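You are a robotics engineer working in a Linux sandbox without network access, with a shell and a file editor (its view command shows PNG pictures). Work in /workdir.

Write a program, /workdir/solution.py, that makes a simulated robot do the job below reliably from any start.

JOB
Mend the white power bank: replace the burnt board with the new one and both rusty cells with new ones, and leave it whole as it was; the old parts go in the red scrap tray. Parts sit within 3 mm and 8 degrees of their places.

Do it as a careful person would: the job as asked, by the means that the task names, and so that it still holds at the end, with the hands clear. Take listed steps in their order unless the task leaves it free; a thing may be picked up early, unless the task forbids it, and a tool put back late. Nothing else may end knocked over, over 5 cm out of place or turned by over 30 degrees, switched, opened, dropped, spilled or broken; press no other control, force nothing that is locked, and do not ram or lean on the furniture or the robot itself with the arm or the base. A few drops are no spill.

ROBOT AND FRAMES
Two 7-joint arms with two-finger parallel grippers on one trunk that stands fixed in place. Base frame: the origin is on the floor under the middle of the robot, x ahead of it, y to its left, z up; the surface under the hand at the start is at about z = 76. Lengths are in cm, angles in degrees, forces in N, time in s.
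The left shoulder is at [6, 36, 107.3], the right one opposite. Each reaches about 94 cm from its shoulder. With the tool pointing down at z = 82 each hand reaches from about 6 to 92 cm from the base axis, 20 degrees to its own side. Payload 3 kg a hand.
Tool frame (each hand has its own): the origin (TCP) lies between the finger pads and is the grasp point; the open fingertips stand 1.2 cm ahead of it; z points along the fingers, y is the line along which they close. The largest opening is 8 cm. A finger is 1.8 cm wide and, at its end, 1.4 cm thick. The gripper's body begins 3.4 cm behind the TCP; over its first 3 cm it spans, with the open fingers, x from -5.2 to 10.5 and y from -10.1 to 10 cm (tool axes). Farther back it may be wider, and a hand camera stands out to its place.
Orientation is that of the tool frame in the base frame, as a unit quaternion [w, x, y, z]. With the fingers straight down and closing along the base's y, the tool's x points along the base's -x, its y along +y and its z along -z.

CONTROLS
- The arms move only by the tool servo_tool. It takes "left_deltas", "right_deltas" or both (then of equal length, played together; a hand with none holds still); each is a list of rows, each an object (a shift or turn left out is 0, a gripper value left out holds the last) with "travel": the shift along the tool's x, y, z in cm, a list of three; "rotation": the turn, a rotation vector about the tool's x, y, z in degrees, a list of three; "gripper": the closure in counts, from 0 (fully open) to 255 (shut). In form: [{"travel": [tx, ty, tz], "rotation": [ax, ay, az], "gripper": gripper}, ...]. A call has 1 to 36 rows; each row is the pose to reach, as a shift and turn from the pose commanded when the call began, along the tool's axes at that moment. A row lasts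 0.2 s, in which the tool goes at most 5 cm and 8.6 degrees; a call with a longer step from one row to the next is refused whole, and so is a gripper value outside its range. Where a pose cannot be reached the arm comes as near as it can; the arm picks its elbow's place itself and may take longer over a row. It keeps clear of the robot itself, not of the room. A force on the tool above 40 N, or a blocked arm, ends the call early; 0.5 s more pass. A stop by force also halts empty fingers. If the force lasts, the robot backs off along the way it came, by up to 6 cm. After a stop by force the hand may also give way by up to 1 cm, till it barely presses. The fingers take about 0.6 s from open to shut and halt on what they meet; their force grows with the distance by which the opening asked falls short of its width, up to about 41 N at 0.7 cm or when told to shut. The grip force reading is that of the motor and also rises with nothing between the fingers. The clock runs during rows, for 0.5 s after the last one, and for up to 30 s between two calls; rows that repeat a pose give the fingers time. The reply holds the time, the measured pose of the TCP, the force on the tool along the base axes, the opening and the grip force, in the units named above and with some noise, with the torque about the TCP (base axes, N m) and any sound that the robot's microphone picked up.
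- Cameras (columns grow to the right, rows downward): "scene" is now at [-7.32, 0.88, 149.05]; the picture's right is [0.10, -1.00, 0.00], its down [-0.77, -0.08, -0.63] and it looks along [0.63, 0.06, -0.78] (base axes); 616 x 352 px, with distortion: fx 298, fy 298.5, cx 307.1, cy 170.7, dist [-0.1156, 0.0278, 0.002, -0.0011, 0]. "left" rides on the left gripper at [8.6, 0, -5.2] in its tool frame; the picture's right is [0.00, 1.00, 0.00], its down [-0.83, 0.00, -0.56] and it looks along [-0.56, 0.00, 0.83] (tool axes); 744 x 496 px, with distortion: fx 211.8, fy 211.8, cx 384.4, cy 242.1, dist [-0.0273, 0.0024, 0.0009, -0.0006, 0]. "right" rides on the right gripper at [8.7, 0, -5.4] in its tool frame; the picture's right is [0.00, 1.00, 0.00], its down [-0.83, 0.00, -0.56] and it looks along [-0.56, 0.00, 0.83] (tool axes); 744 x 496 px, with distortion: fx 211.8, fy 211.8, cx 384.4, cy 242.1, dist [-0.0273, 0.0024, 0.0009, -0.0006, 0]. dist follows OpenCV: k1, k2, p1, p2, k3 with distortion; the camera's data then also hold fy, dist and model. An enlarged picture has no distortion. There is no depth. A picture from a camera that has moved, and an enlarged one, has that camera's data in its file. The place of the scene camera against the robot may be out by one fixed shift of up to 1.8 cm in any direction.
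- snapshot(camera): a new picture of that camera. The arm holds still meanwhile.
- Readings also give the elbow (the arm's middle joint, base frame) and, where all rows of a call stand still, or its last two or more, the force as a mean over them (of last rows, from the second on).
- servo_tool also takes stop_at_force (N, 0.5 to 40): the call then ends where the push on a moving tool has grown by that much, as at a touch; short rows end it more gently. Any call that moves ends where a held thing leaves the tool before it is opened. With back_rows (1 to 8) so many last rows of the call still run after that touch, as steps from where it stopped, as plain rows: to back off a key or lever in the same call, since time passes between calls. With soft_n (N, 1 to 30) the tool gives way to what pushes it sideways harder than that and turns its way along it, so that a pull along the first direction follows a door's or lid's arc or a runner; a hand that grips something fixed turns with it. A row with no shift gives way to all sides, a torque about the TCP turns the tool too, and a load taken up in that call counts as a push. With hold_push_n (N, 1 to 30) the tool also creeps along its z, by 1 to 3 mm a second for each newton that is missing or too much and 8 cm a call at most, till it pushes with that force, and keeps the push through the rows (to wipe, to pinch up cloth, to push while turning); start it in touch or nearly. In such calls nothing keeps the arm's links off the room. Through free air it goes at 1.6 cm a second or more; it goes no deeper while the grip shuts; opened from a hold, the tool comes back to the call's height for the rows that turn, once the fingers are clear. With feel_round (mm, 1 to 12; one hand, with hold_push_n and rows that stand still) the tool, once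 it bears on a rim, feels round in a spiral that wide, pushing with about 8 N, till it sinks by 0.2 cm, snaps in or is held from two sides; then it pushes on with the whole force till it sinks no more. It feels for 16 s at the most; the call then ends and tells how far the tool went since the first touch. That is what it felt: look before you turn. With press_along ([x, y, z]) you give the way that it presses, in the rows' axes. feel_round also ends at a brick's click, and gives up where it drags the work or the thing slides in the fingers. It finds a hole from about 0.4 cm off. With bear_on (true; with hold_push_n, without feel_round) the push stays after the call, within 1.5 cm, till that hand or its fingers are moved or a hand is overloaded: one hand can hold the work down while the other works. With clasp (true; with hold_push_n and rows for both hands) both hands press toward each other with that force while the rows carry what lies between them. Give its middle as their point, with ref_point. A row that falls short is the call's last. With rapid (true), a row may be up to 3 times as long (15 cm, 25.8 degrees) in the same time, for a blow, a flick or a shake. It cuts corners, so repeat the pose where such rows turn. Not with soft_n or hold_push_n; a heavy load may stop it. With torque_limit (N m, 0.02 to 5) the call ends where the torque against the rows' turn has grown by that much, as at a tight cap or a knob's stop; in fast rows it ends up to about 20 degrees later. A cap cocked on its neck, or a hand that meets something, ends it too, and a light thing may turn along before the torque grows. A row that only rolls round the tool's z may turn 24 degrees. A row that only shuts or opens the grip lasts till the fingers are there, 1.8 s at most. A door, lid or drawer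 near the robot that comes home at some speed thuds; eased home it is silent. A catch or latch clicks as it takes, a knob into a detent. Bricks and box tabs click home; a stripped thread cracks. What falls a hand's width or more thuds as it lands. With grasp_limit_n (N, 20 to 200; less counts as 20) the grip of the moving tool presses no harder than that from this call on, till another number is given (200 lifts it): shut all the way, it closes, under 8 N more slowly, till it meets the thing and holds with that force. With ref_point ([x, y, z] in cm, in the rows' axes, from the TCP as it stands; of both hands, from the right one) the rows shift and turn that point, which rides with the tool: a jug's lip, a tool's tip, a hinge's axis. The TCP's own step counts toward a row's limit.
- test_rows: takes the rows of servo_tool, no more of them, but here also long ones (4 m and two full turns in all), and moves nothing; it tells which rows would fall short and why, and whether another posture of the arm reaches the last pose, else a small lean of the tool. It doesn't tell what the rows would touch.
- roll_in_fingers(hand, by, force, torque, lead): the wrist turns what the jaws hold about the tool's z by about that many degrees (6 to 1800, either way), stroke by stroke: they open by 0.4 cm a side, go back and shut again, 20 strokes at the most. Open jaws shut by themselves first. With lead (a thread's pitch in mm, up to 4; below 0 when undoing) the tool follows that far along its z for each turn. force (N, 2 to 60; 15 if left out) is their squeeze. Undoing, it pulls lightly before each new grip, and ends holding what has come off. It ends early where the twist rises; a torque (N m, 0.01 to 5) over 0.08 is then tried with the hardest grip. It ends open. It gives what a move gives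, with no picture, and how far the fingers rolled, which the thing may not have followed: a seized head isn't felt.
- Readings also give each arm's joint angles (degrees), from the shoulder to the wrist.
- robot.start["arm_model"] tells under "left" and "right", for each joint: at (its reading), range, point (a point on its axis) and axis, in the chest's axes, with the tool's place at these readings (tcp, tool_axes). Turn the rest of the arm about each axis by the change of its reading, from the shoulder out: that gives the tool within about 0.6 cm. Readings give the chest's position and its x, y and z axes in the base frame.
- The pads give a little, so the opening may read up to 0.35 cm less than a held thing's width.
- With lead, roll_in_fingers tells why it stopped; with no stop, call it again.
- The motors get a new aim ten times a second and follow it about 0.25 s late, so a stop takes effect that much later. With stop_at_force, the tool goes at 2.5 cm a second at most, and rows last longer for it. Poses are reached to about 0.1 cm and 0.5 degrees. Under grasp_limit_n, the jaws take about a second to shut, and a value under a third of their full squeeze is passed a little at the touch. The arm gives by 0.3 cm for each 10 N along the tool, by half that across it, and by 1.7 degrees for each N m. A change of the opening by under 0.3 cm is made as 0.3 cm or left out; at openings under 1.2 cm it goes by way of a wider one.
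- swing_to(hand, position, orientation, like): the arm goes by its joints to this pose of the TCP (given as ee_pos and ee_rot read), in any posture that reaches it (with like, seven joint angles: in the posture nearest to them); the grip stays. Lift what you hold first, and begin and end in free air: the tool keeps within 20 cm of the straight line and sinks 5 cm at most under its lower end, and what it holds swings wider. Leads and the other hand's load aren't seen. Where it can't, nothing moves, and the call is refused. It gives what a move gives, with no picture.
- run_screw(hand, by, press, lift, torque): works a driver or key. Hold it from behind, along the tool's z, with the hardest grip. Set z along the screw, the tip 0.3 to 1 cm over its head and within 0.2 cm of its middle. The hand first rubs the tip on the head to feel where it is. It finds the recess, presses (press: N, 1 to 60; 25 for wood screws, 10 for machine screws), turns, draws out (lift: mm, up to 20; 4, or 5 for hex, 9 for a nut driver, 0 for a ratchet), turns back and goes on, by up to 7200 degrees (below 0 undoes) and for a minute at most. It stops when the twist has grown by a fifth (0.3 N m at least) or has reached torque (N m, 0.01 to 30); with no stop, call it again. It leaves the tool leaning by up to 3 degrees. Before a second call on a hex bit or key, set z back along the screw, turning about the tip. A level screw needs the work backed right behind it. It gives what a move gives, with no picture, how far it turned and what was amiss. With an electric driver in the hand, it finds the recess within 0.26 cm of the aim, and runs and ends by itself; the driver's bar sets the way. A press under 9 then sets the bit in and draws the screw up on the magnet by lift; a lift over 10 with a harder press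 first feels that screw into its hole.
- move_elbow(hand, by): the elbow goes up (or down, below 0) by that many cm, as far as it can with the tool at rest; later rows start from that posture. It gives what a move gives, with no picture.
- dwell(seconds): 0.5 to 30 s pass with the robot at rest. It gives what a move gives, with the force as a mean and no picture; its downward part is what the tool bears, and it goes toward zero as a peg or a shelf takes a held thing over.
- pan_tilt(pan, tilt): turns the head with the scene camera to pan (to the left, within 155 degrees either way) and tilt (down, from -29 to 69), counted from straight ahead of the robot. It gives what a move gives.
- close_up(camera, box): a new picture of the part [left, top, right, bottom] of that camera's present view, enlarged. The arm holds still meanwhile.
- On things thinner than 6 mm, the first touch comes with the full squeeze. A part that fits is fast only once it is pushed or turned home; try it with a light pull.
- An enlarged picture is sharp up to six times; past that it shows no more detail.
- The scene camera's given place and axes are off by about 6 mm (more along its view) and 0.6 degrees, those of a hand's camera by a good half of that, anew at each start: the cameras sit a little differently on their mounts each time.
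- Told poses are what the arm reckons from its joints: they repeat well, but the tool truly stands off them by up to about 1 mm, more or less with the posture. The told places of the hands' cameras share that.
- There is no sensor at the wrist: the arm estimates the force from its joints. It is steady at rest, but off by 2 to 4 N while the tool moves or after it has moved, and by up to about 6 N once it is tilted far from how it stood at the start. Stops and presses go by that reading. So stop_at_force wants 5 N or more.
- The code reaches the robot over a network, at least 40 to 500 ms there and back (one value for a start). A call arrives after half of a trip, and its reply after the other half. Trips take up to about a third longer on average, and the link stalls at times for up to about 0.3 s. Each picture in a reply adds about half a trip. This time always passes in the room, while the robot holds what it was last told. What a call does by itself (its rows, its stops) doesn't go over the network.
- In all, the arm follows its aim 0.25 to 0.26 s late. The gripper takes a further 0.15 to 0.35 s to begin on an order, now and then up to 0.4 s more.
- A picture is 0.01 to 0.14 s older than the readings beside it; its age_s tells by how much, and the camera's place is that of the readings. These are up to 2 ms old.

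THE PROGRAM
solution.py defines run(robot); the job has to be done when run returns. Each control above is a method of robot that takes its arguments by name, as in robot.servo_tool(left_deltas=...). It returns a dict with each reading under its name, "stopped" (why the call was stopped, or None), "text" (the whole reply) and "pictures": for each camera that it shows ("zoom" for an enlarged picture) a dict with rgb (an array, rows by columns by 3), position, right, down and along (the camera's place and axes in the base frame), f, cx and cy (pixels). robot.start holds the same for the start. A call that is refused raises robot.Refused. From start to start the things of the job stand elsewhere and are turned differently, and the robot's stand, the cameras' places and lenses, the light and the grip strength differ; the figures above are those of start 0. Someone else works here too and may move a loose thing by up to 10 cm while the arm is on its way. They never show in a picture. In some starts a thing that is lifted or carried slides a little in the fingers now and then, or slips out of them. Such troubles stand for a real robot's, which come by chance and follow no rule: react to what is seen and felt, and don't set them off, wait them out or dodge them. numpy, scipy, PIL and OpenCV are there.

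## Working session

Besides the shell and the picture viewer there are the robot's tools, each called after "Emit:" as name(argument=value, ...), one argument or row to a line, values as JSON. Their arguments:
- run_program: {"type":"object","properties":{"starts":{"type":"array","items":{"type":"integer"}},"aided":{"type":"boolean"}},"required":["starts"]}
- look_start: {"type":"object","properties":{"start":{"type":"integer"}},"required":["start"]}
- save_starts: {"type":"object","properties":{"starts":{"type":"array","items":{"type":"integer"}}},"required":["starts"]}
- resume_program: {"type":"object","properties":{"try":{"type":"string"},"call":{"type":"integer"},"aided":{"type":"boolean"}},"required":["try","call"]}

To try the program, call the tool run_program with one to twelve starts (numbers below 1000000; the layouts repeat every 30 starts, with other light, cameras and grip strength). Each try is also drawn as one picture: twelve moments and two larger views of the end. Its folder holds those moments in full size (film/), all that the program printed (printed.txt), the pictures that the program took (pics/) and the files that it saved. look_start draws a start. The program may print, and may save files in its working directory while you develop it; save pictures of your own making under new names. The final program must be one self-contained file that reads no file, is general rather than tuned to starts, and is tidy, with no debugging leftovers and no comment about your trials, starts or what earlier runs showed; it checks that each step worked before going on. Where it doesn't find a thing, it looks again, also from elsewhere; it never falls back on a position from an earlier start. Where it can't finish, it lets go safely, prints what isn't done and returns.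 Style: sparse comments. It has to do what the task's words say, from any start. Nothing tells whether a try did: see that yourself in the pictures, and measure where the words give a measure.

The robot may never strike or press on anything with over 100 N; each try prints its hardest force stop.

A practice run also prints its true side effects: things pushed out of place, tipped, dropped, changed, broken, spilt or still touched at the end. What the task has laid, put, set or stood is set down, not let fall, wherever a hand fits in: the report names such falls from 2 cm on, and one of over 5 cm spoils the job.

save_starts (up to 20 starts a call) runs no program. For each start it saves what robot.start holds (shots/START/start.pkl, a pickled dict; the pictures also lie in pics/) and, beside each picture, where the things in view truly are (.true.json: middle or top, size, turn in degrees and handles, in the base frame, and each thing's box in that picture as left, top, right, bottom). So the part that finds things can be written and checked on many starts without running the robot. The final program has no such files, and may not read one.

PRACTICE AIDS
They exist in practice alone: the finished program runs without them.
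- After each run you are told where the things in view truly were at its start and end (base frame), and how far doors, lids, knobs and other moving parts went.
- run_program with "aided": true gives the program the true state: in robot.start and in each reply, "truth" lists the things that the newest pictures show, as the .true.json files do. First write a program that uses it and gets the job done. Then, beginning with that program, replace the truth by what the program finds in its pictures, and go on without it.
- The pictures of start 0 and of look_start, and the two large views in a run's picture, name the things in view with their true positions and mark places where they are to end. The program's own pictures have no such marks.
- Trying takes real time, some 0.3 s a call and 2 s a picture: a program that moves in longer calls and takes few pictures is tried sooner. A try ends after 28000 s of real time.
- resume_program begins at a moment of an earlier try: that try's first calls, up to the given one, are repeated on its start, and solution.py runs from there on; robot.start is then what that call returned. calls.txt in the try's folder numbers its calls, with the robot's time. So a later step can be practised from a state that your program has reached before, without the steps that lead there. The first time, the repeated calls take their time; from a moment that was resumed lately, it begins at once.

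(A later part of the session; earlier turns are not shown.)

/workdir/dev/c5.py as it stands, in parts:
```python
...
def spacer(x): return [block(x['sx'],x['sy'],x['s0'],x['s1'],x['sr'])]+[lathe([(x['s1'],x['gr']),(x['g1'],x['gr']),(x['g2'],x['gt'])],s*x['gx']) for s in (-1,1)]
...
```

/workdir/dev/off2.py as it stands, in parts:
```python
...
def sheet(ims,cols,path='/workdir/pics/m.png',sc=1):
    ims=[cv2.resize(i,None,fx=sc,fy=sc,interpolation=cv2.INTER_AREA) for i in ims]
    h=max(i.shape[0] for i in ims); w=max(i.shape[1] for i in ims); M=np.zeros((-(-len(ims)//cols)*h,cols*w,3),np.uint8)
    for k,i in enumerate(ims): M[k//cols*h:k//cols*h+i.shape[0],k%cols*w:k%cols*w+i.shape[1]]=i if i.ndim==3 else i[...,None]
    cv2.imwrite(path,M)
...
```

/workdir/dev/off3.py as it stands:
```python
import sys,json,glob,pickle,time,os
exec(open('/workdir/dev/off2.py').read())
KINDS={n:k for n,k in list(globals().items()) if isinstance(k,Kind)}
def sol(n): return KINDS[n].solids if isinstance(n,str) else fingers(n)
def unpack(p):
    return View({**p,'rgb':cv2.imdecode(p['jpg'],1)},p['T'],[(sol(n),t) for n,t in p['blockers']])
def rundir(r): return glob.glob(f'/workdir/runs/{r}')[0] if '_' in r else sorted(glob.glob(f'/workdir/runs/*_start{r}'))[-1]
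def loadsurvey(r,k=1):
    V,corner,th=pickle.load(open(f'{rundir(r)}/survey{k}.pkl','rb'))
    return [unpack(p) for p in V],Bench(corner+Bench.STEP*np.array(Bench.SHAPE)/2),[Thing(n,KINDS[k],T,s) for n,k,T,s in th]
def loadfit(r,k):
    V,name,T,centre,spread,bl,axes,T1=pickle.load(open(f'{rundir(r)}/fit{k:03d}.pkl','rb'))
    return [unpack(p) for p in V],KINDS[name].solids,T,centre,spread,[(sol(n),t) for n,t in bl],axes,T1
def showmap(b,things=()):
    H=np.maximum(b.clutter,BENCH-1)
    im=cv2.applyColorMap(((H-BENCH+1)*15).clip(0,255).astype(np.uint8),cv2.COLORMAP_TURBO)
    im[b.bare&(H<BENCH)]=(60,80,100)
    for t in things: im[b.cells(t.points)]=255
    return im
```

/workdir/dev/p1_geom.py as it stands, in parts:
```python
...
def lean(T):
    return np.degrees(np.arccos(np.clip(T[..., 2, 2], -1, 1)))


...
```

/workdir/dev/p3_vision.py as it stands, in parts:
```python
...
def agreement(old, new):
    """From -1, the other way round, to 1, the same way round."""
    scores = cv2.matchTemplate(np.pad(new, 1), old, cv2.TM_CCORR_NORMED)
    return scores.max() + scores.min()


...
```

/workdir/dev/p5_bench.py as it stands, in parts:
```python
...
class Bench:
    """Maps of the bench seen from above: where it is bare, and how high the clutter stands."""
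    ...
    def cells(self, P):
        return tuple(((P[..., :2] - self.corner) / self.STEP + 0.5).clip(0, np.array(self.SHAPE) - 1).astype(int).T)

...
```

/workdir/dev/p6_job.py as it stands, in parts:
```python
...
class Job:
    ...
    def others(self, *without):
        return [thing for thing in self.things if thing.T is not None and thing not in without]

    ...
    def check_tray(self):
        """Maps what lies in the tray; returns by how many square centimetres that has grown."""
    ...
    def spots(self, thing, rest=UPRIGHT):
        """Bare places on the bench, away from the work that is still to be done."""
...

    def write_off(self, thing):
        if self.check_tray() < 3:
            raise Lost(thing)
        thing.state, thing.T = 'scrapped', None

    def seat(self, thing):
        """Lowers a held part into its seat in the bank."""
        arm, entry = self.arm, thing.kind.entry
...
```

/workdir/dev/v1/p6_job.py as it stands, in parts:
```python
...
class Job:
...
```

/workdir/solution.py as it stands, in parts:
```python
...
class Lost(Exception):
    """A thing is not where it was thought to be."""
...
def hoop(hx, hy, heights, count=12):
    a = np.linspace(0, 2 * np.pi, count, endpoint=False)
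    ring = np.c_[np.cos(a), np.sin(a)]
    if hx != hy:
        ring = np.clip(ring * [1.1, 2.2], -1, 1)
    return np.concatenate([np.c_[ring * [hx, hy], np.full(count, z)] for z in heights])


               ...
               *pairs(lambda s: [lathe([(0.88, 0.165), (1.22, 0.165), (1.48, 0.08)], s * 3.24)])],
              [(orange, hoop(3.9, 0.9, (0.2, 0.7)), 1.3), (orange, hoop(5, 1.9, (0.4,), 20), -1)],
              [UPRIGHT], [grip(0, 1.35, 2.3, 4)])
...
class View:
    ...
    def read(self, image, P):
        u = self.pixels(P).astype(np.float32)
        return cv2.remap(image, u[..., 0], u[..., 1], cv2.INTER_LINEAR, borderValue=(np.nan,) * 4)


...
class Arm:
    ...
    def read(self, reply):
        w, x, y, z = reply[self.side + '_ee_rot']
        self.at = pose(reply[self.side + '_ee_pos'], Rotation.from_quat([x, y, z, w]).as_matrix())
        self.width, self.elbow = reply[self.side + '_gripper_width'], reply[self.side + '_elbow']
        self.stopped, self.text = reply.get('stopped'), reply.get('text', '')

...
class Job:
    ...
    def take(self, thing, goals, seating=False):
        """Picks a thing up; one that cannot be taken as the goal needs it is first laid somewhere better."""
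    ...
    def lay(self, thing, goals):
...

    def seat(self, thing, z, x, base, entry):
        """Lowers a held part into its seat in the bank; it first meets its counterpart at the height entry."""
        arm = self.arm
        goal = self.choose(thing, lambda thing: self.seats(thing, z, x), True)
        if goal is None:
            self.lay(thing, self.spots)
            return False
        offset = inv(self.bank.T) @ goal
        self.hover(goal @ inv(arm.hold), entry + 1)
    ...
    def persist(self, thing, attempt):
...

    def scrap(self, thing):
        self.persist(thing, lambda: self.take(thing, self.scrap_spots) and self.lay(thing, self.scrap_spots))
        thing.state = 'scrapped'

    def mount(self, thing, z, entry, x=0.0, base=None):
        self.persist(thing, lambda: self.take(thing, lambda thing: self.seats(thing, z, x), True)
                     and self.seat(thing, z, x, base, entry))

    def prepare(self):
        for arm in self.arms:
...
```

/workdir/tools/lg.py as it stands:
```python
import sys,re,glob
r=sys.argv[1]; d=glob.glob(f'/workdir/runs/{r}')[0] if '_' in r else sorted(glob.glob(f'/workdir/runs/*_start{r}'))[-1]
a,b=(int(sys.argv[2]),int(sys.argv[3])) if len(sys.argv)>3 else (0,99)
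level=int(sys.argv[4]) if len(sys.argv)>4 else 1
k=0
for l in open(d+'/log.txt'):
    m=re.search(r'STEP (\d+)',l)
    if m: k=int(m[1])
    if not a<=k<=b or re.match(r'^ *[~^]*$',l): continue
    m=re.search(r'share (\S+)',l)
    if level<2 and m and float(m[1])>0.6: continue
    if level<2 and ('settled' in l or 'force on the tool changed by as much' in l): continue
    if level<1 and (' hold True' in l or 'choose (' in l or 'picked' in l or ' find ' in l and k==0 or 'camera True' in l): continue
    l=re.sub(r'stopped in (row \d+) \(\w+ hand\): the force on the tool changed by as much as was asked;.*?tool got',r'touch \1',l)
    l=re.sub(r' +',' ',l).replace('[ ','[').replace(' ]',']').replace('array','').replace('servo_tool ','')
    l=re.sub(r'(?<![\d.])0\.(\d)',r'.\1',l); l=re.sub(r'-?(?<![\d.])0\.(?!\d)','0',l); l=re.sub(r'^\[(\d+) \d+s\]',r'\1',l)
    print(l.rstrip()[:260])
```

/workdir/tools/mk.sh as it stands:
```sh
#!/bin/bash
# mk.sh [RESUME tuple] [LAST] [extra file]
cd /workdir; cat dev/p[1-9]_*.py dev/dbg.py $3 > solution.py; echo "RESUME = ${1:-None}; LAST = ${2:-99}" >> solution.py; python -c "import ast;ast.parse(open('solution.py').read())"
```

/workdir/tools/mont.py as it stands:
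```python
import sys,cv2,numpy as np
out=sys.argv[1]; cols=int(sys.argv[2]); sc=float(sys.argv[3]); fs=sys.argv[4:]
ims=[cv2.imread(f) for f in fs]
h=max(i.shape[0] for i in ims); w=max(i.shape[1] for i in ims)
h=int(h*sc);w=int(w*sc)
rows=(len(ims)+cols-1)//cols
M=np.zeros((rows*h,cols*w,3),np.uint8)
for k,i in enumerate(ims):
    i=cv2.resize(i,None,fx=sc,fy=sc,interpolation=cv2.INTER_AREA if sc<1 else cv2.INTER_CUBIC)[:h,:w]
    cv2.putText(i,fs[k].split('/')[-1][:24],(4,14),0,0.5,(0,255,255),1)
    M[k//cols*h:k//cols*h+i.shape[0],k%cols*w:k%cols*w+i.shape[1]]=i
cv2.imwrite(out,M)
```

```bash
                ('fitting the new board', lambda: self.mount(self.board)),
                ('putting the shell back', lambda: self.mount(self.shell)),
                ('pressing the shell home', self.press_shell),
                ('clearing the hands', lambda: self.use(None))]

    def give_up(self):
        """Sets down what a hand holds and takes both hands clear."""
        problems = (Trouble, Lost, self.robot.Refused)
        for arm in self.arms:
            self.arm = arm
            with contextlib.suppress(*problems):
                if arm.load and not self.lay(arm.load, self.spots):
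                    self.lay(arm.load, functools.partial(self.spots, rest=arm.load.kind.rests[-1]))
            with contextlib.suppress(*problems):
                if arm.load:
                    self.lower(raised(arm.at, BENCH - arm.load.points[:, 2].min()), 1)
                    self.let_go()
        with contextlib.suppress(*problems):
            self.use(None)


def run(robot):
    job = Job(robot)
    steps = job.steps()
    for done, (_, step) in enumerate(steps):
        try:
            step()
        except (Trouble, robot.Refused) as problem:
            job.give_up()
            print(f'Stopped: {problem}. Not done: ' + ', '.join(name for name, _ in steps[done:-1]) + '.')
            return
    print('The power bank is mended and the old parts are in the scrap tray.')
E
python - <<'E'
def sub(path, a, b):
    s=open(path).read(); assert s.count(a)==1,(path,a,s.count(a)); open(path,'w').write(s.replace(a,b))
sub('/workdir/dev/p1_geom.py','import copy\nimport heapq','import contextlib\nimport copy\nimport functools\nimport heapq')
sub('/workdir/dev/p5_bench.py','''        self.corner = middle[:2] - self.STEP''','''        self.middle = middle.copy()
        self.corner = middle - self.STEP''')
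sub('/workdir/dev/p6_job.py','''                if thing is lost or thing.T is None or likeness(thing.kind, newest, thing.T[None])[0] < 0.7:
                    thing.T = lost = None if thing is lost else lost
                    thing.T = None
''','''                if thing is lost or thing.T is None or likeness(thing.kind, newest, thing.T[None])[0] < 0.7:
                    thing.T = None
''')
p='/workdir/dev/dbg.py'
sub(p,"for _n in ('seat', 'lay', 'examine', 'hover'): _wrap(Job, _n)","""for _n in ('seat', 'lay', 'examine', 'hover', 'sight_bank'): _wrap(Job, _n)
_wrap(Job, 'check_tray', after=lambda s, r: LOG(f'  tray grown {r:.1f} total {len(s.litter) / 16:.1f}'))
_wrap(Job, 'seated', after=lambda s, r, t, v: LOG('  seated', r, untwist(inv(s.bank.T @ t.seat) @ t.T)))
_wrap(Job, 'recover', lambda s, t: LOG('  RECOVER', t.name, t.state))
_wrap(Job, 'sort_cells', after=lambda s, r: LOG('  rusty', [s.slots.index(c) for c in s.rusty]))
_agreement = agreement
def agreement(a, b):
    r = _agreement(a, b); LOG(f'  traces agree {r:.2f}'); return r
_likeness = likeness
def likeness(kind, views, poses):
    r = _likeness(kind, views, poses)
    if len(poses) == 1: LOG('    likeness', next(n for n, k in globals().items() if k is kind), r)
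    return r""")
sub(p,"LOG('  hold', r, untwist(s.arm.hold @ s.arm.grip.pose), 'w', s.arm.width))","s.arm.load and LOG('  hold', r, untwist(s.arm.hold @ s.arm.grip.pose), 'w', s.arm.width))")
sub(p,"rusty=job.rusty,","rusty=[job.slots.index(c) for c in job.rusty], first=[_pack(v) for v in job.first_views], litter=job.litter, traces=job.old_traces,")
sub(p,"job.rusty = st['rusty']","""job.rusty = [job.slots[k] for k in st['rusty']]; job.litter, job.old_traces = st['litter'], st['traces']
    job.first_views = [View({**p, 'rgb': cv2.imdecode(p['jpg'], 1)}, p['T'], [(fingers(n), t) for n, t in p['blockers']]) for p in st['first']]""")
sub(p,"    except Exception as e: print('EXC', repr(e))","    except Exception as e: print('EXC', repr(e)); LOG(traceback.format_exc())")
E
cat > dev/t3.py <<'E'
exec(open('/workdir/dev/off3.py').read())
V,s,T,c,sp,bl,ax,T1=loadfit('017_start0',9); old=traces(V[-1],T1)
for k in (13,14,20,21):
    V,s,T,c,sp,bl,ax,T1=loadfit('019_start0',k); print(k,heading(T1),agreement(old,traces(V[-1],T1)),agreement(old,traces(V[-1],T1@turn(z=180))))
V1,_,_=pickle.load(open('/workdir/runs/017_start0/survey1.pkl','rb'))
V2,corner,th=pickle.load(open('/workdir/runs/017_start0/survey2.pkl','rb'))
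V2=[unpack(p) for p in V2]; b=Bench(corner+Bench.STEP*np.array(Bench.SHAPE)/2)
print('shell',likeness(SHELL,V2,(shift(48.96,-25.99,76)@turn(z=90))[None]),'spacer',likeness(SPACER,V2,(shift(50.9,46.02,76)@turn(z=-60))[None]))
for n,k,T,s in th:
    if s=='loose': print(n,likeness(KINDS[k] if 'board' not in n else BOARD,V2,T[None]))
for K in (SHELL,SPACER): sc,T=find(K,V2,b.places[::3]); print(sc,T[:3,3])
V3=[unpack(p) for p in pickle.load(open('/workdir/runs/017_start0/survey3.pkl','rb'))[0]]
W=[v.without([],V2) for v in V3]; print([np.mean(w.weight).round(3) for w in W])
E
python dev/t3.py
```

```text
13 -84.70286592054435 -1.0912762 1.0912763
14 -84.7426393533718 -1.060283 1.060283
20 29.906987486091886 -1.0239631 1.0239631
21 29.867837937805163 -1.0110517 1.0110517
shell [1.232] spacer [0.983]
shell [1.264]
spacer [1.044]
scrap tray [1.211]
new cell [1.287]
new cell [1.232]
new board [1.124]
1.2605344326031838 [ 48.726 -25.842  76.457]
1.0985202096115176 [50.735 45.529 76.299]
[np.float32(0.01), np.float32(0.015), np.float32(0.013), np.float32(0.013), np.float32(0.013), np.float32(0.015), np.float32(0.019), np.float32(0.003), np.float32(0.003), np.float32(0.003), np.float32(0.003), np.float32(0.002)]
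```

```bash
cd /workdir && cat > tools/ed.py <<'E'
def sub(path, a, b):
    path = path if '/' in path else __import__('glob').glob(f'/workdir/dev/{path}*.py')[0]
    s=open(path).read(); assert s.count(a)==1,(path,a,s.count(a)); open(path,'w').write(s.replace(a,b))
def between(path, a, b, new):
    path = path if '/' in path else __import__('glob').glob(f'/workdir/dev/{path}*.py')[0]
    s=open(path).read(); assert s.count(a)==1,(path,a,s.count(a)); i=s.index(a); j=s.index(b,i+1); open(path,'w').write(s[:i]+new+s[j:])
E
python - <<'E'
exec(open('/workdir/tools/ed.py').read())
sub('p2','(orange, hoop(3.9, 0.9, (0.2, 0.7)), 1.3)','(orange, hoop(3.9, 0.9, (0.2, 0.7)), 1.5)')
sub('p3','''    scores = cv2.matchTemplate(np.pad(new, 1), old, cv2.TM_CCORR_NORMED)
    return scores.max() + scores.min()''','''    return cv2.matchTemplate(np.pad(new, 1), old, cv2.TM_CCORR_NORMED).mean()''')
between('p6','    def scrap(self, thing):','    def mount(','''    def scrap(self, thing):
        def attempt():
            if thing.state != 'scrapped' and self.take(thing, self.scrap_spots) and not self.lay(thing, self.scrap_spots):
                self.lay(thing, self.spots)
            return thing.state == 'scrapped'

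        self.persist(f'scrapping the {thing.name}', attempt)

''')
between('p6','    def write_off(','    def seat(','''    def write_off(self, thing):
        T, thing.T, thing.state = thing.T, None, 'scrapped'
        if self.check_tray() < 3:
            thing.T, thing.state = T, 'loose'
            raise Lost(thing)

''')
E
tools/mk.sh; python -m pyflakes solution.py 2>/dev/null | head
```

```text
(no output)
```

Emit:
run_program(
  starts=[1,2,18,10],
  aided=true,
)

```text
start 1: the program ran to its end; ended at 152 s after 108 calls; force stops 0; side effects: none; picture: runs/020_start1/film.png
truly, at the start (base frame, cm): green cell middle [37.0, -19.6, 79.2], turned -151.0 degrees; green cell middle [60.7, -10.4, 79.2], turned 21.0 degrees; new board middle [45.2, -22.9, 77.5], turned -137.0 degrees; white outer shell middle [50.0, 6.0, 83.5], turned -90.0 degrees; burnt board middle [50.0, 6.0, 86.4], turned -90.0 degrees; scrap top [50.0, 24.5, 76.4], turned -90.0 degrees; alcohol dish middle [69.0, -18.0, 84.4], slid to -0.0 (shut 0.0, open 0.7); alcohol dispenser middle [69.0, -18.0, 79.7], turned 90.0 degrees; new parts stand middle [47.4, -14.5, 76.7], turned -91.0 degrees; red scrap tray middle [50.0, 24.5, 77.2], turned -90.0 degrees; glue tin lid middle [69.0, -8.0, 77.7], turned 90.0 degrees; tin of ultraviolet glue middle [69.0, -8.0, 77.0], turned 90.0 degrees; warming plate key middle [68.6, 25.2, 79.3], slid to -0.0 (shut 0.0, open 0.2); warming plate dial middle [68.0, 30.8, 79.1], turned to -90.0 degrees (shut -90.0, open 90.0); glue brush middle [77.0, -12.1, 76.6], turned 96.0 degrees; tool pot middle [69.5, 1.2, 80.9], turned 90.0 degrees
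truly, at the end (base frame, cm): green cell middle [37.0, -19.6, 79.2], turned -151.0 degrees; green cell middle [49.9, 7.1, 82.0], turned -90.0 degrees; green cell middle [60.7, -10.4, 79.2], turned 21.0 degrees; green cell middle [49.9, 2.9, 82.0], turned -90.0 degrees; orange cell spacer middle [50.0, 6.0, 85.6], turned -90.0 degrees; new board middle [45.2, -22.9, 77.5], turned -137.0 degrees; white outer shell middle [54.0, 40.0, 79.8], turned -90.0 degrees; burnt board middle [49.9, 23.0, 77.0], turned -60.0 degrees; rusty cell middle [49.9, 9.2, 82.0], turned -90.0 degrees; rusty cell middle [49.9, 5.0, 82.0], turned -90.0 degrees; scrap top [50.0, 24.5, 76.4], turned -90.0 degrees; red scrap tray middle [50.0, 24.5, 77.2], turned -90.0 degrees; ultraviolet lamp box key middle [68.7, 53.0, 77.9], slid to -0.0 (shut 0.0, open 0.2); warming plate dial middle [68.0, 30.8, 79.1], turned to -90.0 degrees (shut -90.0, open 90.0); ultraviolet box lid middle [75.1, 60.0, 82.1], turned to -0.0 degrees (shut 0.0, open 100.0); blue back cover middle [71.5, -40.1, 76.1], turned -2.0 degrees
truly, parts that move: alcohol dish slides from 0 (shut) to 7 (open) mm: -0 at the start, -0 to -0 on the way, -0 at the end; warming plate key slides from 0 (shut) to 2 (open) mm: -0 at the start, -0 to -0 on the way, -0 at the end; warming plate dial turns from -90 (shut) to 90 (open) degrees: -90 at the start, -90 to -90 on the way, -90 at the end; screen cleaner spray trigger turns from 0 (shut) to 20 (open) degrees: -0 at the start, -0 to -0 on the way, -0 at the end; ultraviolet lamp box key slides from 0 (shut) to 2 (open) mm: -0 at the start, -0 to -0 on the way, -0 at the end; ultraviolet box lid turns from 0 (shut) to 100 (open) degrees: -0 at the start, -0 to -0 on the way,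 -0 at the end; cell charger key slides from 0 (shut) to 2 (open) mm: -0 at the start, -0 to -0 on the way, -0 at the end
Stopped: taking off the spacer went wrong again and again. Not done: taking the spacer off, finding the rusty cells, scrapping the first rusty cell, scrapping the second rusty cell, fitting the first new cell, fitting the second new cell, putting the spacer back, fitting the new board, putting the shell back, pressing the shell home.

start 2: the program ran to its end; ended at 148 s after 85 calls; force stops 0; side effects: none; picture: runs/020_start2/film.png
truly, at the start (base frame, cm): green cell middle [43.6, -19.8, 79.2], turned 134.0 degrees; green cell middle [52.0, -27.6, 79.6], turned 114.0 degrees; new board middle [44.4, -7.4, 76.6], turned 35.0 degrees; white outer shell middle [55.0, -4.0, 83.5], turned -90.0 degrees; burnt board middle [55.0, -4.0, 86.4], turned -90.0 degrees; scrap top [55.0, 14.5, 76.4], turned -90.0 degrees; new parts stand middle [56.0, -23.5, 76.7], turned -120.0 degrees; alcohol dish middle [74.0, -28.0, 84.4], slid to -0.0 (shut 0.0, open 0.7); warming plate key middle [73.6, 15.2, 79.3], slid to -0.0 (shut 0.0, open 0.2); warming plate dial middle [73.0, 20.8, 79.1], turned to -90.0 degrees (shut -90.0, open 90.0); red scrap tray middle [55.0, 14.5, 77.2], turned -90.0 degrees; warming plate middle [80.3, 23.0, 79.7], turned -90.0 degrees; alcohol dispenser middle [74.0, -28.0, 79.7], turned 90.0 degrees; blue bench vice middle [55.9, -4.0, 78.0], turned -90.0 degrees; cell charger key middle [75.2, -0.3, 78.6], slid to -0.0 (shut 0.0, open 0.2); screen cleaner spray trigger middle [88.6, -7.5, 94.0], turned to -0.0 degrees (shut 0.0, open 20.0)
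truly, at the end (base frame, cm): green cell middle [43.6, -19.8, 79.2], turned 134.0 degrees; green cell middle [55.0, -2.9, 82.0], turned -90.0 degrees; green cell middle [52.0, -27.6, 79.6], turned 114.0 degrees; green cell middle [55.0, -7.1, 82.0], turned -90.0 degrees; orange cell spacer middle [55.0, -4.0, 85.6], turned -89.0 degrees; new board middle [44.4, -7.4, 76.6], turned 35.0 degrees; white outer shell middle [59.0, 30.0, 79.8], turned -90.0 degrees; burnt board middle [55.0, 15.9, 77.0], turned -60.0 degrees; rusty cell middle [55.0, -0.8, 82.0], turned -90.0 degrees; rusty cell middle [55.0, -5.0, 82.0], turned -90.0 degrees; scrap top [55.0, 14.5, 76.4], turned -90.0 degrees; new parts stand middle [56.0, -23.5, 76.7], turned -120.0 degrees; ultraviolet lamp box key middle [73.7, 43.0, 77.9], slid to -0.0 (shut 0.0, open 0.2); alcohol dish middle [74.0, -28.0, 84.4], slid to -0.0 (shut 0.0, open 0.7)
truly, parts that move: alcohol dish slides from 0 (shut) to 7 (open) mm: -0 at the start, -0 to -0 on the way, -0 at the end; warming plate key slides from 0 (shut) to 2 (open) mm: -0 at the start, -0 to -0 on the way, -0 at the end; warming plate dial turns from -90 (shut) to 90 (open) degrees: -90 at the start, -90 to -90 on the way, -90 at the end; cell charger key slides from 0 (shut) to 2 (open) mm: -0 at the start, -0 to -0 on the way, -0 at the end; screen cleaner spray trigger turns from 0 (shut) to 20 (open) degrees: -0 at the start, -0 to -0 on the way, -0 at the end; ultraviolet lamp box key slides from 0 (shut) to 2 (open) mm: -0 at the start, -0 to -0 on the way, -0 at the end; ultraviolet box lid turns from 0 (shut) to 100 (open) degrees: -0 at the start, -0 to -0 on the way, -0 at the end
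Stopped: there is no way to take the spacer. Not done: taking the spacer off, finding the rusty cells, scrapping the first rusty cell, scrapping the second rusty cell, fitting the first new cell, fitting the second new cell, putting the spacer back, fitting the new board, putting the shell back, pressing the shell home.

start 18: the program ran to its end; ended at 176 s after 108 calls; force stops 0; side effects: none; picture: runs/020_start18/film.png
truly, at the start (base frame, cm): green cell middle [37.7, -9.7, 79.2], turned 145.0 degrees; green cell middle [42.2, -11.7, 76.9], turned 92.0 degrees; new board middle [61.8, -7.5, 76.6], turned 107.0 degrees; white outer shell middle [50.0, 11.0, 83.5], turned -90.0 degrees; burnt board middle [50.0, 11.0, 86.4], turned -90.0 degrees; scrap top [50.0, 29.5, 76.4], turned -90.0 degrees; alcohol dish middle [69.0, -13.0, 84.4], slid to -0.0 (shut 0.0, open 0.7); alcohol dispenser middle [69.0, -13.0, 79.7], turned 90.0 degrees; glue tin lid middle [69.0, -3.0, 77.7], turned 90.0 degrees; tin of ultraviolet glue middle [69.0, -3.0, 77.0], turned 90.0 degrees; glue brush middle [77.0, -7.1, 76.6], turned 96.0 degrees; red scrap tray middle [50.0, 29.5, 77.2], turned -90.0 degrees; new parts stand middle [50.0, -4.6, 76.7], turned -90.0 degrees; screen cleaner spray trigger middle [83.6, 7.5, 94.0], turned to -0.0 degrees (shut 0.0, open 20.0); tool pot middle [69.5, 6.2, 80.9], turned 90.0 degrees; screen cleaner spray middle [80.5, 7.5, 87.2], turned -180.0 degrees
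truly, at the end (base frame, cm): green cell middle [37.7, -9.7, 79.2], turned 145.0 degrees; green cell middle [50.0, 12.1, 82.0], turned -90.0 degrees; green cell middle [42.2, -11.7, 76.9], turned 92.0 degrees; green cell middle [50.0, 7.9, 82.0], turned -90.0 degrees; orange cell spacer middle [50.0, 11.0, 85.6], turned -90.0 degrees; new board middle [61.8, -7.5, 76.6], turned 107.0 degrees; white outer shell middle [54.1, 45.0, 79.8], turned -90.0 degrees; burnt board middle [50.1, 28.0, 77.0], turned -45.0 degrees; rusty cell middle [50.0, 14.2, 82.0], turned -90.0 degrees; rusty cell middle [50.0, 10.0, 82.0], turned -90.0 degrees; scrap top [50.0, 29.5, 76.4], turned -90.0 degrees; red scrap tray middle [50.0, 29.5, 77.2], turned -90.0 degrees; warming plate dial middle [68.0, 35.8, 79.1], turned to -90.0 degrees (shut -90.0, open 90.0); ultraviolet lamp box key middle [68.7, 58.0, 77.9], slid to -0.0 (shut 0.0, open 0.2); warming plate key middle [68.6, 30.2, 79.3], slid to -0.0 (shut 0.0, open 0.2); flex cable end middle [68.5, -66.0, 77.9], turned to -0.0 degrees (shut -100.0, open 100.0)
truly, parts that move: alcohol dish slides from 0 (shut) to 7 (open) mm: -0 at the start, -0 to -0 on the way, -0 at the end; screen cleaner spray trigger turns from 0 (shut) to 20 (open) degrees: -0 at the start, -0 to -0 on the way, -0 at the end; warming plate dial turns from -90 (shut) to 90 (open) degrees: -90 at the start, -90 to -90 on the way, -90 at the end; ultraviolet lamp box key slides from 0 (shut) to 2 (open) mm: -0 at the start, -0 to -0 on the way, -0 at the end; warming plate key slides from 0 (shut) to 2 (open) mm: -0 at the start, -0 to -0 on the way, -0 at the end; cell charger key slides from 0 (shut) to 2 (open) mm: -0 at the start, -0 to -0 on the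 way, -0 at the end; flex cable end turns from -100 (shut) to 100 (open) degrees: -0 at the start, -0 to -0 on the way, -0 at the end; ultraviolet box lid turns from 0 (shut) to 100 (open) degrees: -0 at the start, -0 to -0 on the way, -0 at the end
Stopped: taking off the spacer went wrong again and again. Not done: taking the spacer off, finding the rusty cells, scrapping the first rusty cell, scrapping the second rusty cell, fitting the first new cell, fitting the second new cell, putting the spacer back, fitting the new board, putting the shell back, pressing the shell home.

start 10: the program ran to its end; ended at 168 s after 113 calls; force stops 0; side effects: none; picture: runs/020_start10/film.png
truly, at the start (base frame, cm): green cell middle [59.7, -11.6, 79.2], turned 15.0 degrees; green cell middle [40.4, -12.6, 79.2], turned -56.0 degrees; new board middle [62.5, -21.8, 76.6], turned -98.0 degrees; white outer shell middle [50.0, 1.0, 83.5], turned -90.0 degrees; burnt board middle [50.0, 1.0, 86.4], turned -90.0 degrees; scrap top [50.0, 19.5, 76.4], turned -90.0 degrees; alcohol dish middle [69.0, -23.0, 84.4], slid to -0.0 (shut 0.0, open 0.7); alcohol dispenser middle [69.0, -23.0, 79.7], turned 90.0 degrees; new parts stand middle [49.6, -17.5, 76.7], turned -90.0 degrees; glue tin lid middle [69.0, -13.0, 77.7], turned 90.0 degrees; warming plate key middle [68.6, 20.2, 79.3], slid to -0.0 (shut 0.0, open 0.2); warming plate dial middle [68.0, 25.8, 79.1], turned to -90.0 degrees (shut -90.0, open 90.0); tool pot middle [69.5, -3.8, 80.9], turned 90.0 degrees; tin of ultraviolet glue middle [69.0, -13.0, 77.0], turned 90.0 degrees; red scrap tray middle [50.0, 19.5, 77.2], turned -90.0 degrees; screen cleaner spray trigger middle [83.6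, -2.5, 94.0], turned to -0.0 degrees (shut 0.0, open 20.0)
truly, at the end (base frame, cm): green cell middle [59.7, -11.6, 79.2], turned 15.0 degrees; green cell middle [49.9, 2.0, 82.0], turned -90.0 degrees; green cell middle [40.4, -12.6, 79.2], turned -56.0 degrees; green cell middle [49.9, -2.2, 82.0], turned -90.0 degrees; orange cell spacer middle [49.9, 0.9, 85.6], turned -90.0 degrees; new board middle [62.5, -21.8, 76.6], turned -98.0 degrees; white outer shell middle [48.0, -33.0, 79.8], turned -90.0 degrees; burnt board middle [50.1, 17.8, 77.0], turned -135.0 degrees; rusty cell middle [49.9, 4.1, 82.0], turned -90.0 degrees; rusty cell middle [49.9, -0.1, 82.0], turned -90.0 degrees; scrap top [50.0, 19.5, 76.4], turned -90.0 degrees; ultraviolet lamp box key middle [68.7, 48.0, 77.9], slid to -0.0 (shut 0.0, open 0.2); ultraviolet box lid middle [75.1, 55.0, 82.1], turned to -0.0 degrees (shut 0.0, open 100.0); red scrap tray middle [50.0, 19.5, 77.2], turned -90.0 degrees; blue back cover middle [71.5, -45.1, 76.1], turned -2.0 degrees; alcohol dish middle [69.0, -23.0, 84.4], slid to -0.0 (shut 0.0, open 0.7)
truly, parts that move: alcohol dish slides from 0 (shut) to 7 (open) mm: -0 at the start, -0 to -0 on the way, -0 at the end; warming plate key slides from 0 (shut) to 2 (open) mm: -0 at the start, -0 to -0 on the way, -0 at the end; warming plate dial turns from -90 (shut) to 90 (open) degrees: -90 at the start, -90 to -90 on the way, -90 at the end; screen cleaner spray trigger turns from 0 (shut) to 20 (open) degrees: -0 at the start, -0 to -0 on the way, -0 at the end; ultraviolet lamp box key slides from 0 (shut) to 2 (open) mm: -0 at the start, -0 to -0 on the way, -0 at the end; ultraviolet box lid turns from 0 (shut) to 100 (open) degrees: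 -0 at the start, -0 to -0 on the way, -0 at the end; cell charger key slides from 0 (shut) to 2 (open) mm: -0 at the start, -0 to -0 on the way, -0 at the end
Stopped: taking off the spacer went wrong again and again. Not done: taking the spacer off, finding the rusty cells, scrapping the first rusty cell, scrapping the second rusty cell, fitting the first new cell, fitting the second new cell, putting the spacer back, fitting the new board, putting the shell back, pressing the shell home.
```

```bash
cd /workdir; python tools/lg.py 1 0 4 1 | cut -c1-220 | head -50; python tools/lg.py 2 4 4 1 | cut -c1-220 | head
```

```text
0 STEP 0 finding the parts (real 0s)
6 camera True [.02 .01 .18 -.31 .19 -.03]
12 camera True [-.03 .17 .72 -.08 .18 -.02]
12 find BANK 1.27 (([50. , 5.41, 78.05]), 'h90 l0')
38 find BANK 1.26 (([50.14, 5.67, 78.05]), 'h89 l0')
38 find TRAY 1.25 (([49.83, 24.29, 77.25]), 'h90 l0')
38 find CELL 1.22 (([36.94, -19.75, 79.3]), 'h89 l2')
38 find CELL 1.22 (([60.62, -10.5 , 79.21]), 'h-110 l1')
38 find BOARD 1.12 (([45.14, -22.94, 77.43]), 'h-135 l13')
40 fit001 TRAY v1 sp.40 share .55 d [.22 -.16 -.12 .04 -.01 .12] at [50. 24.51 75.88] h90.0 l.0
40 tray grown .0 total .0
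42 STEP 1 taking the shell off (real 108s)
44 plan shell left (([0 , -6.6, 0 , -180.]), 2.85) [49.97 5.99 86.23 -.01 -.01 -90.1]
49 {} STOP: None ['heard: pop'] [50.0, 5.96, 86.21] F [.9, .5, .4] w 2.87
50 picked shell w 2.87 hold [.05 0 .02 0 0 0]
51 hold True [.09 0 .03 .06 .13 -.1] w 2.87
52 choose (([54. , 39.92, 82.63, -.13, -.06, -90.1]), 'lean 0')
54 hold True [.09 -.01 .02 .07 .09 -.11] w 2.87
57 lower short -.01 [-.02 .06 .01 -.09 .09 -.03]
60 STEP 2 looking at the burnt board (real 156s)
62 STEP 3 scrapping the burnt board (real 161s)
64 plan burnt board left (([0 , -1.6, 0 , -180.]), .24) [49.96 6.03 87.36 -.01 .14 -90.02]
70 picked burnt board w .24 hold [.02 0 .06 0 .08 0]
71 hold True [.02 -.01 .06 -.02 .42 0] w .24
72 choose (([50.02, 23. , 78.06, -.37, -.19, -60.02]), 'lean 0')
74 fit013 TRAY v1 sp.20 share .54 d [.01 0 0 0 0 0] at [50. 24.52 75.87] h90.0 l.0
75 hold True [0 0 .09 .03 .29 0] w .24
78 lower short -.06 [.01 -.11 .06 .31 -.13 .07]
82 fit016 TRAY v1 sp.40 share .53 d [-.02 .02 0 .01 .01 -.03] at [49.98 24.5 75.87] h90.0 l.0
82 tray grown 15.4 total 15.4
82 STEP 4 taking the spacer off (real 208s)
84 plan spacer left (([0 , -1.35, 0 , -180.]), 2.3) [49.97 6.05 86.24 .04 -.01 -90.01]
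90 picked spacer w 2.31 hold [.04 0 -.08 0 -.32 0]
91 hold True [.11 -.01 -.13 -.1 -.31 0] w 2.31
91 choose None
92 hold True [.12 -.01 -.14 -.2 -.26 .01] w 2.31
92 choose None
93 hold True [.12 -.02 -.14 -.29 -.27 .02] w 2.31
93 choose None
94 hold True [.12 -.02 -.14 -.38 -.27 .01] w 2.31
94 choose None
95 hold True [.12 -.02 -.15 -.48 -.26 0] w 2.31
95 choose None
96 hold True [.12 -.02 -.15 -.56 -.27 -.01] w 2.31
96 choose None
97 hold True [.12 -.02 -.14 -.64 -.26 -.01] w 2.31
97 choose None
98 hold True [.12 -.02 -.14 -.72 -.24 -.01] w 2.31
98 choose None
99 hold True [.12 -.02 -.14 -.79 -.25 0] w 2.31
84 STEP 4 taking the spacer off (real 217s)
84 plan spacer left None None
84 plan spacer left None None
84 Traceback (most recent call last):
 File "solution.py", line 1553, in g
 try: f()
 File "solution.py", line 1407, in <lambda>
 ('taking the spacer off', lambda: self.park(self.spacer)),
 File "solution.py", line 1339, in park
 self.persist(f'taking off the {thing.name}', lambda: thing.state == 'loose' and not self.at_bank(thing)
```

```bash
cd /workdir && python tools/mont.py pics/m.png 2 1 runs/020_start1/fit0{01,13,16}.jpg runs/020_start2/fit001.jpg; cat >> dev/off3.py <<'E'
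class FakeRobot:
    Refused=ValueError
    def __init__(s):
        s.start=pickle.load(open('/workdir/shots/0/start.pkl','rb'))
    def test_rows(s,**k): return {'text':''}
def loadjob(r,k):
    st=pickle.load(open(f'{rundir(r)}/state{k:02d}.pkl','rb')); job=Job(FakeRobot())
    for t,d in zip(job.things,st['things']): t.__dict__.update(d); t.kind=KINDS[d['kind']]
    job.bench=Bench.__new__(Bench); job.bench.__dict__.update(st['bench']); job.rusty=[job.slots[k] for k in st['rusty']]; job.litter,job.old_traces=st['litter'],st['traces']
    job.first_views=[unpack(p) for p in st['first']]
    for a,(m,tm,aim,lens) in zip(job.arms,st['arms']):
        a.mount,a.told_mount,a.aim,a.lens=m,tm,aim,lens; a.at=aim
        if a.side==st['arm']: job.arm=a
    def use(arm): job.arm=arm
    job.use=use
    return job
E
sed -i 's/Bench(corner+Bench.STEP\*np.array(Bench.SHAPE)\/2)/Bench(corner+Bench.STEP*np.array(Bench.SHAPE)\/2)/' dev/off3.py
cat > dev/t4.py <<'E'
exec(open('/workdir/dev/off3.py').read())
ims=[]
for r in ('1','2','18','10'):
    j=loadjob(r,4); P,c=j.spots(j.spacer); print(r,len(P),j.spacer.T[:3,3],lean(j.spacer.T))
    im=showmap(j.bench,j.others()); im[j.bench.cells(P[:,:3,3])]=(0,255,0); ims.append(im[::-1,::-1])
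sheet(ims,2,'/workdir/pics/m2.png',sc=1.8)
E
python dev/t4.py
```

```text
1 48 [49.966  6.046 84.886] 0.03845125511143122
2 0 [54.98  -3.997 84.903] 0.13968369081700419
18 60 [49.974 11.054 84.823] 0.09342232001828624
10 120 [49.929  0.965 84.896] 0.06795626033496976
```

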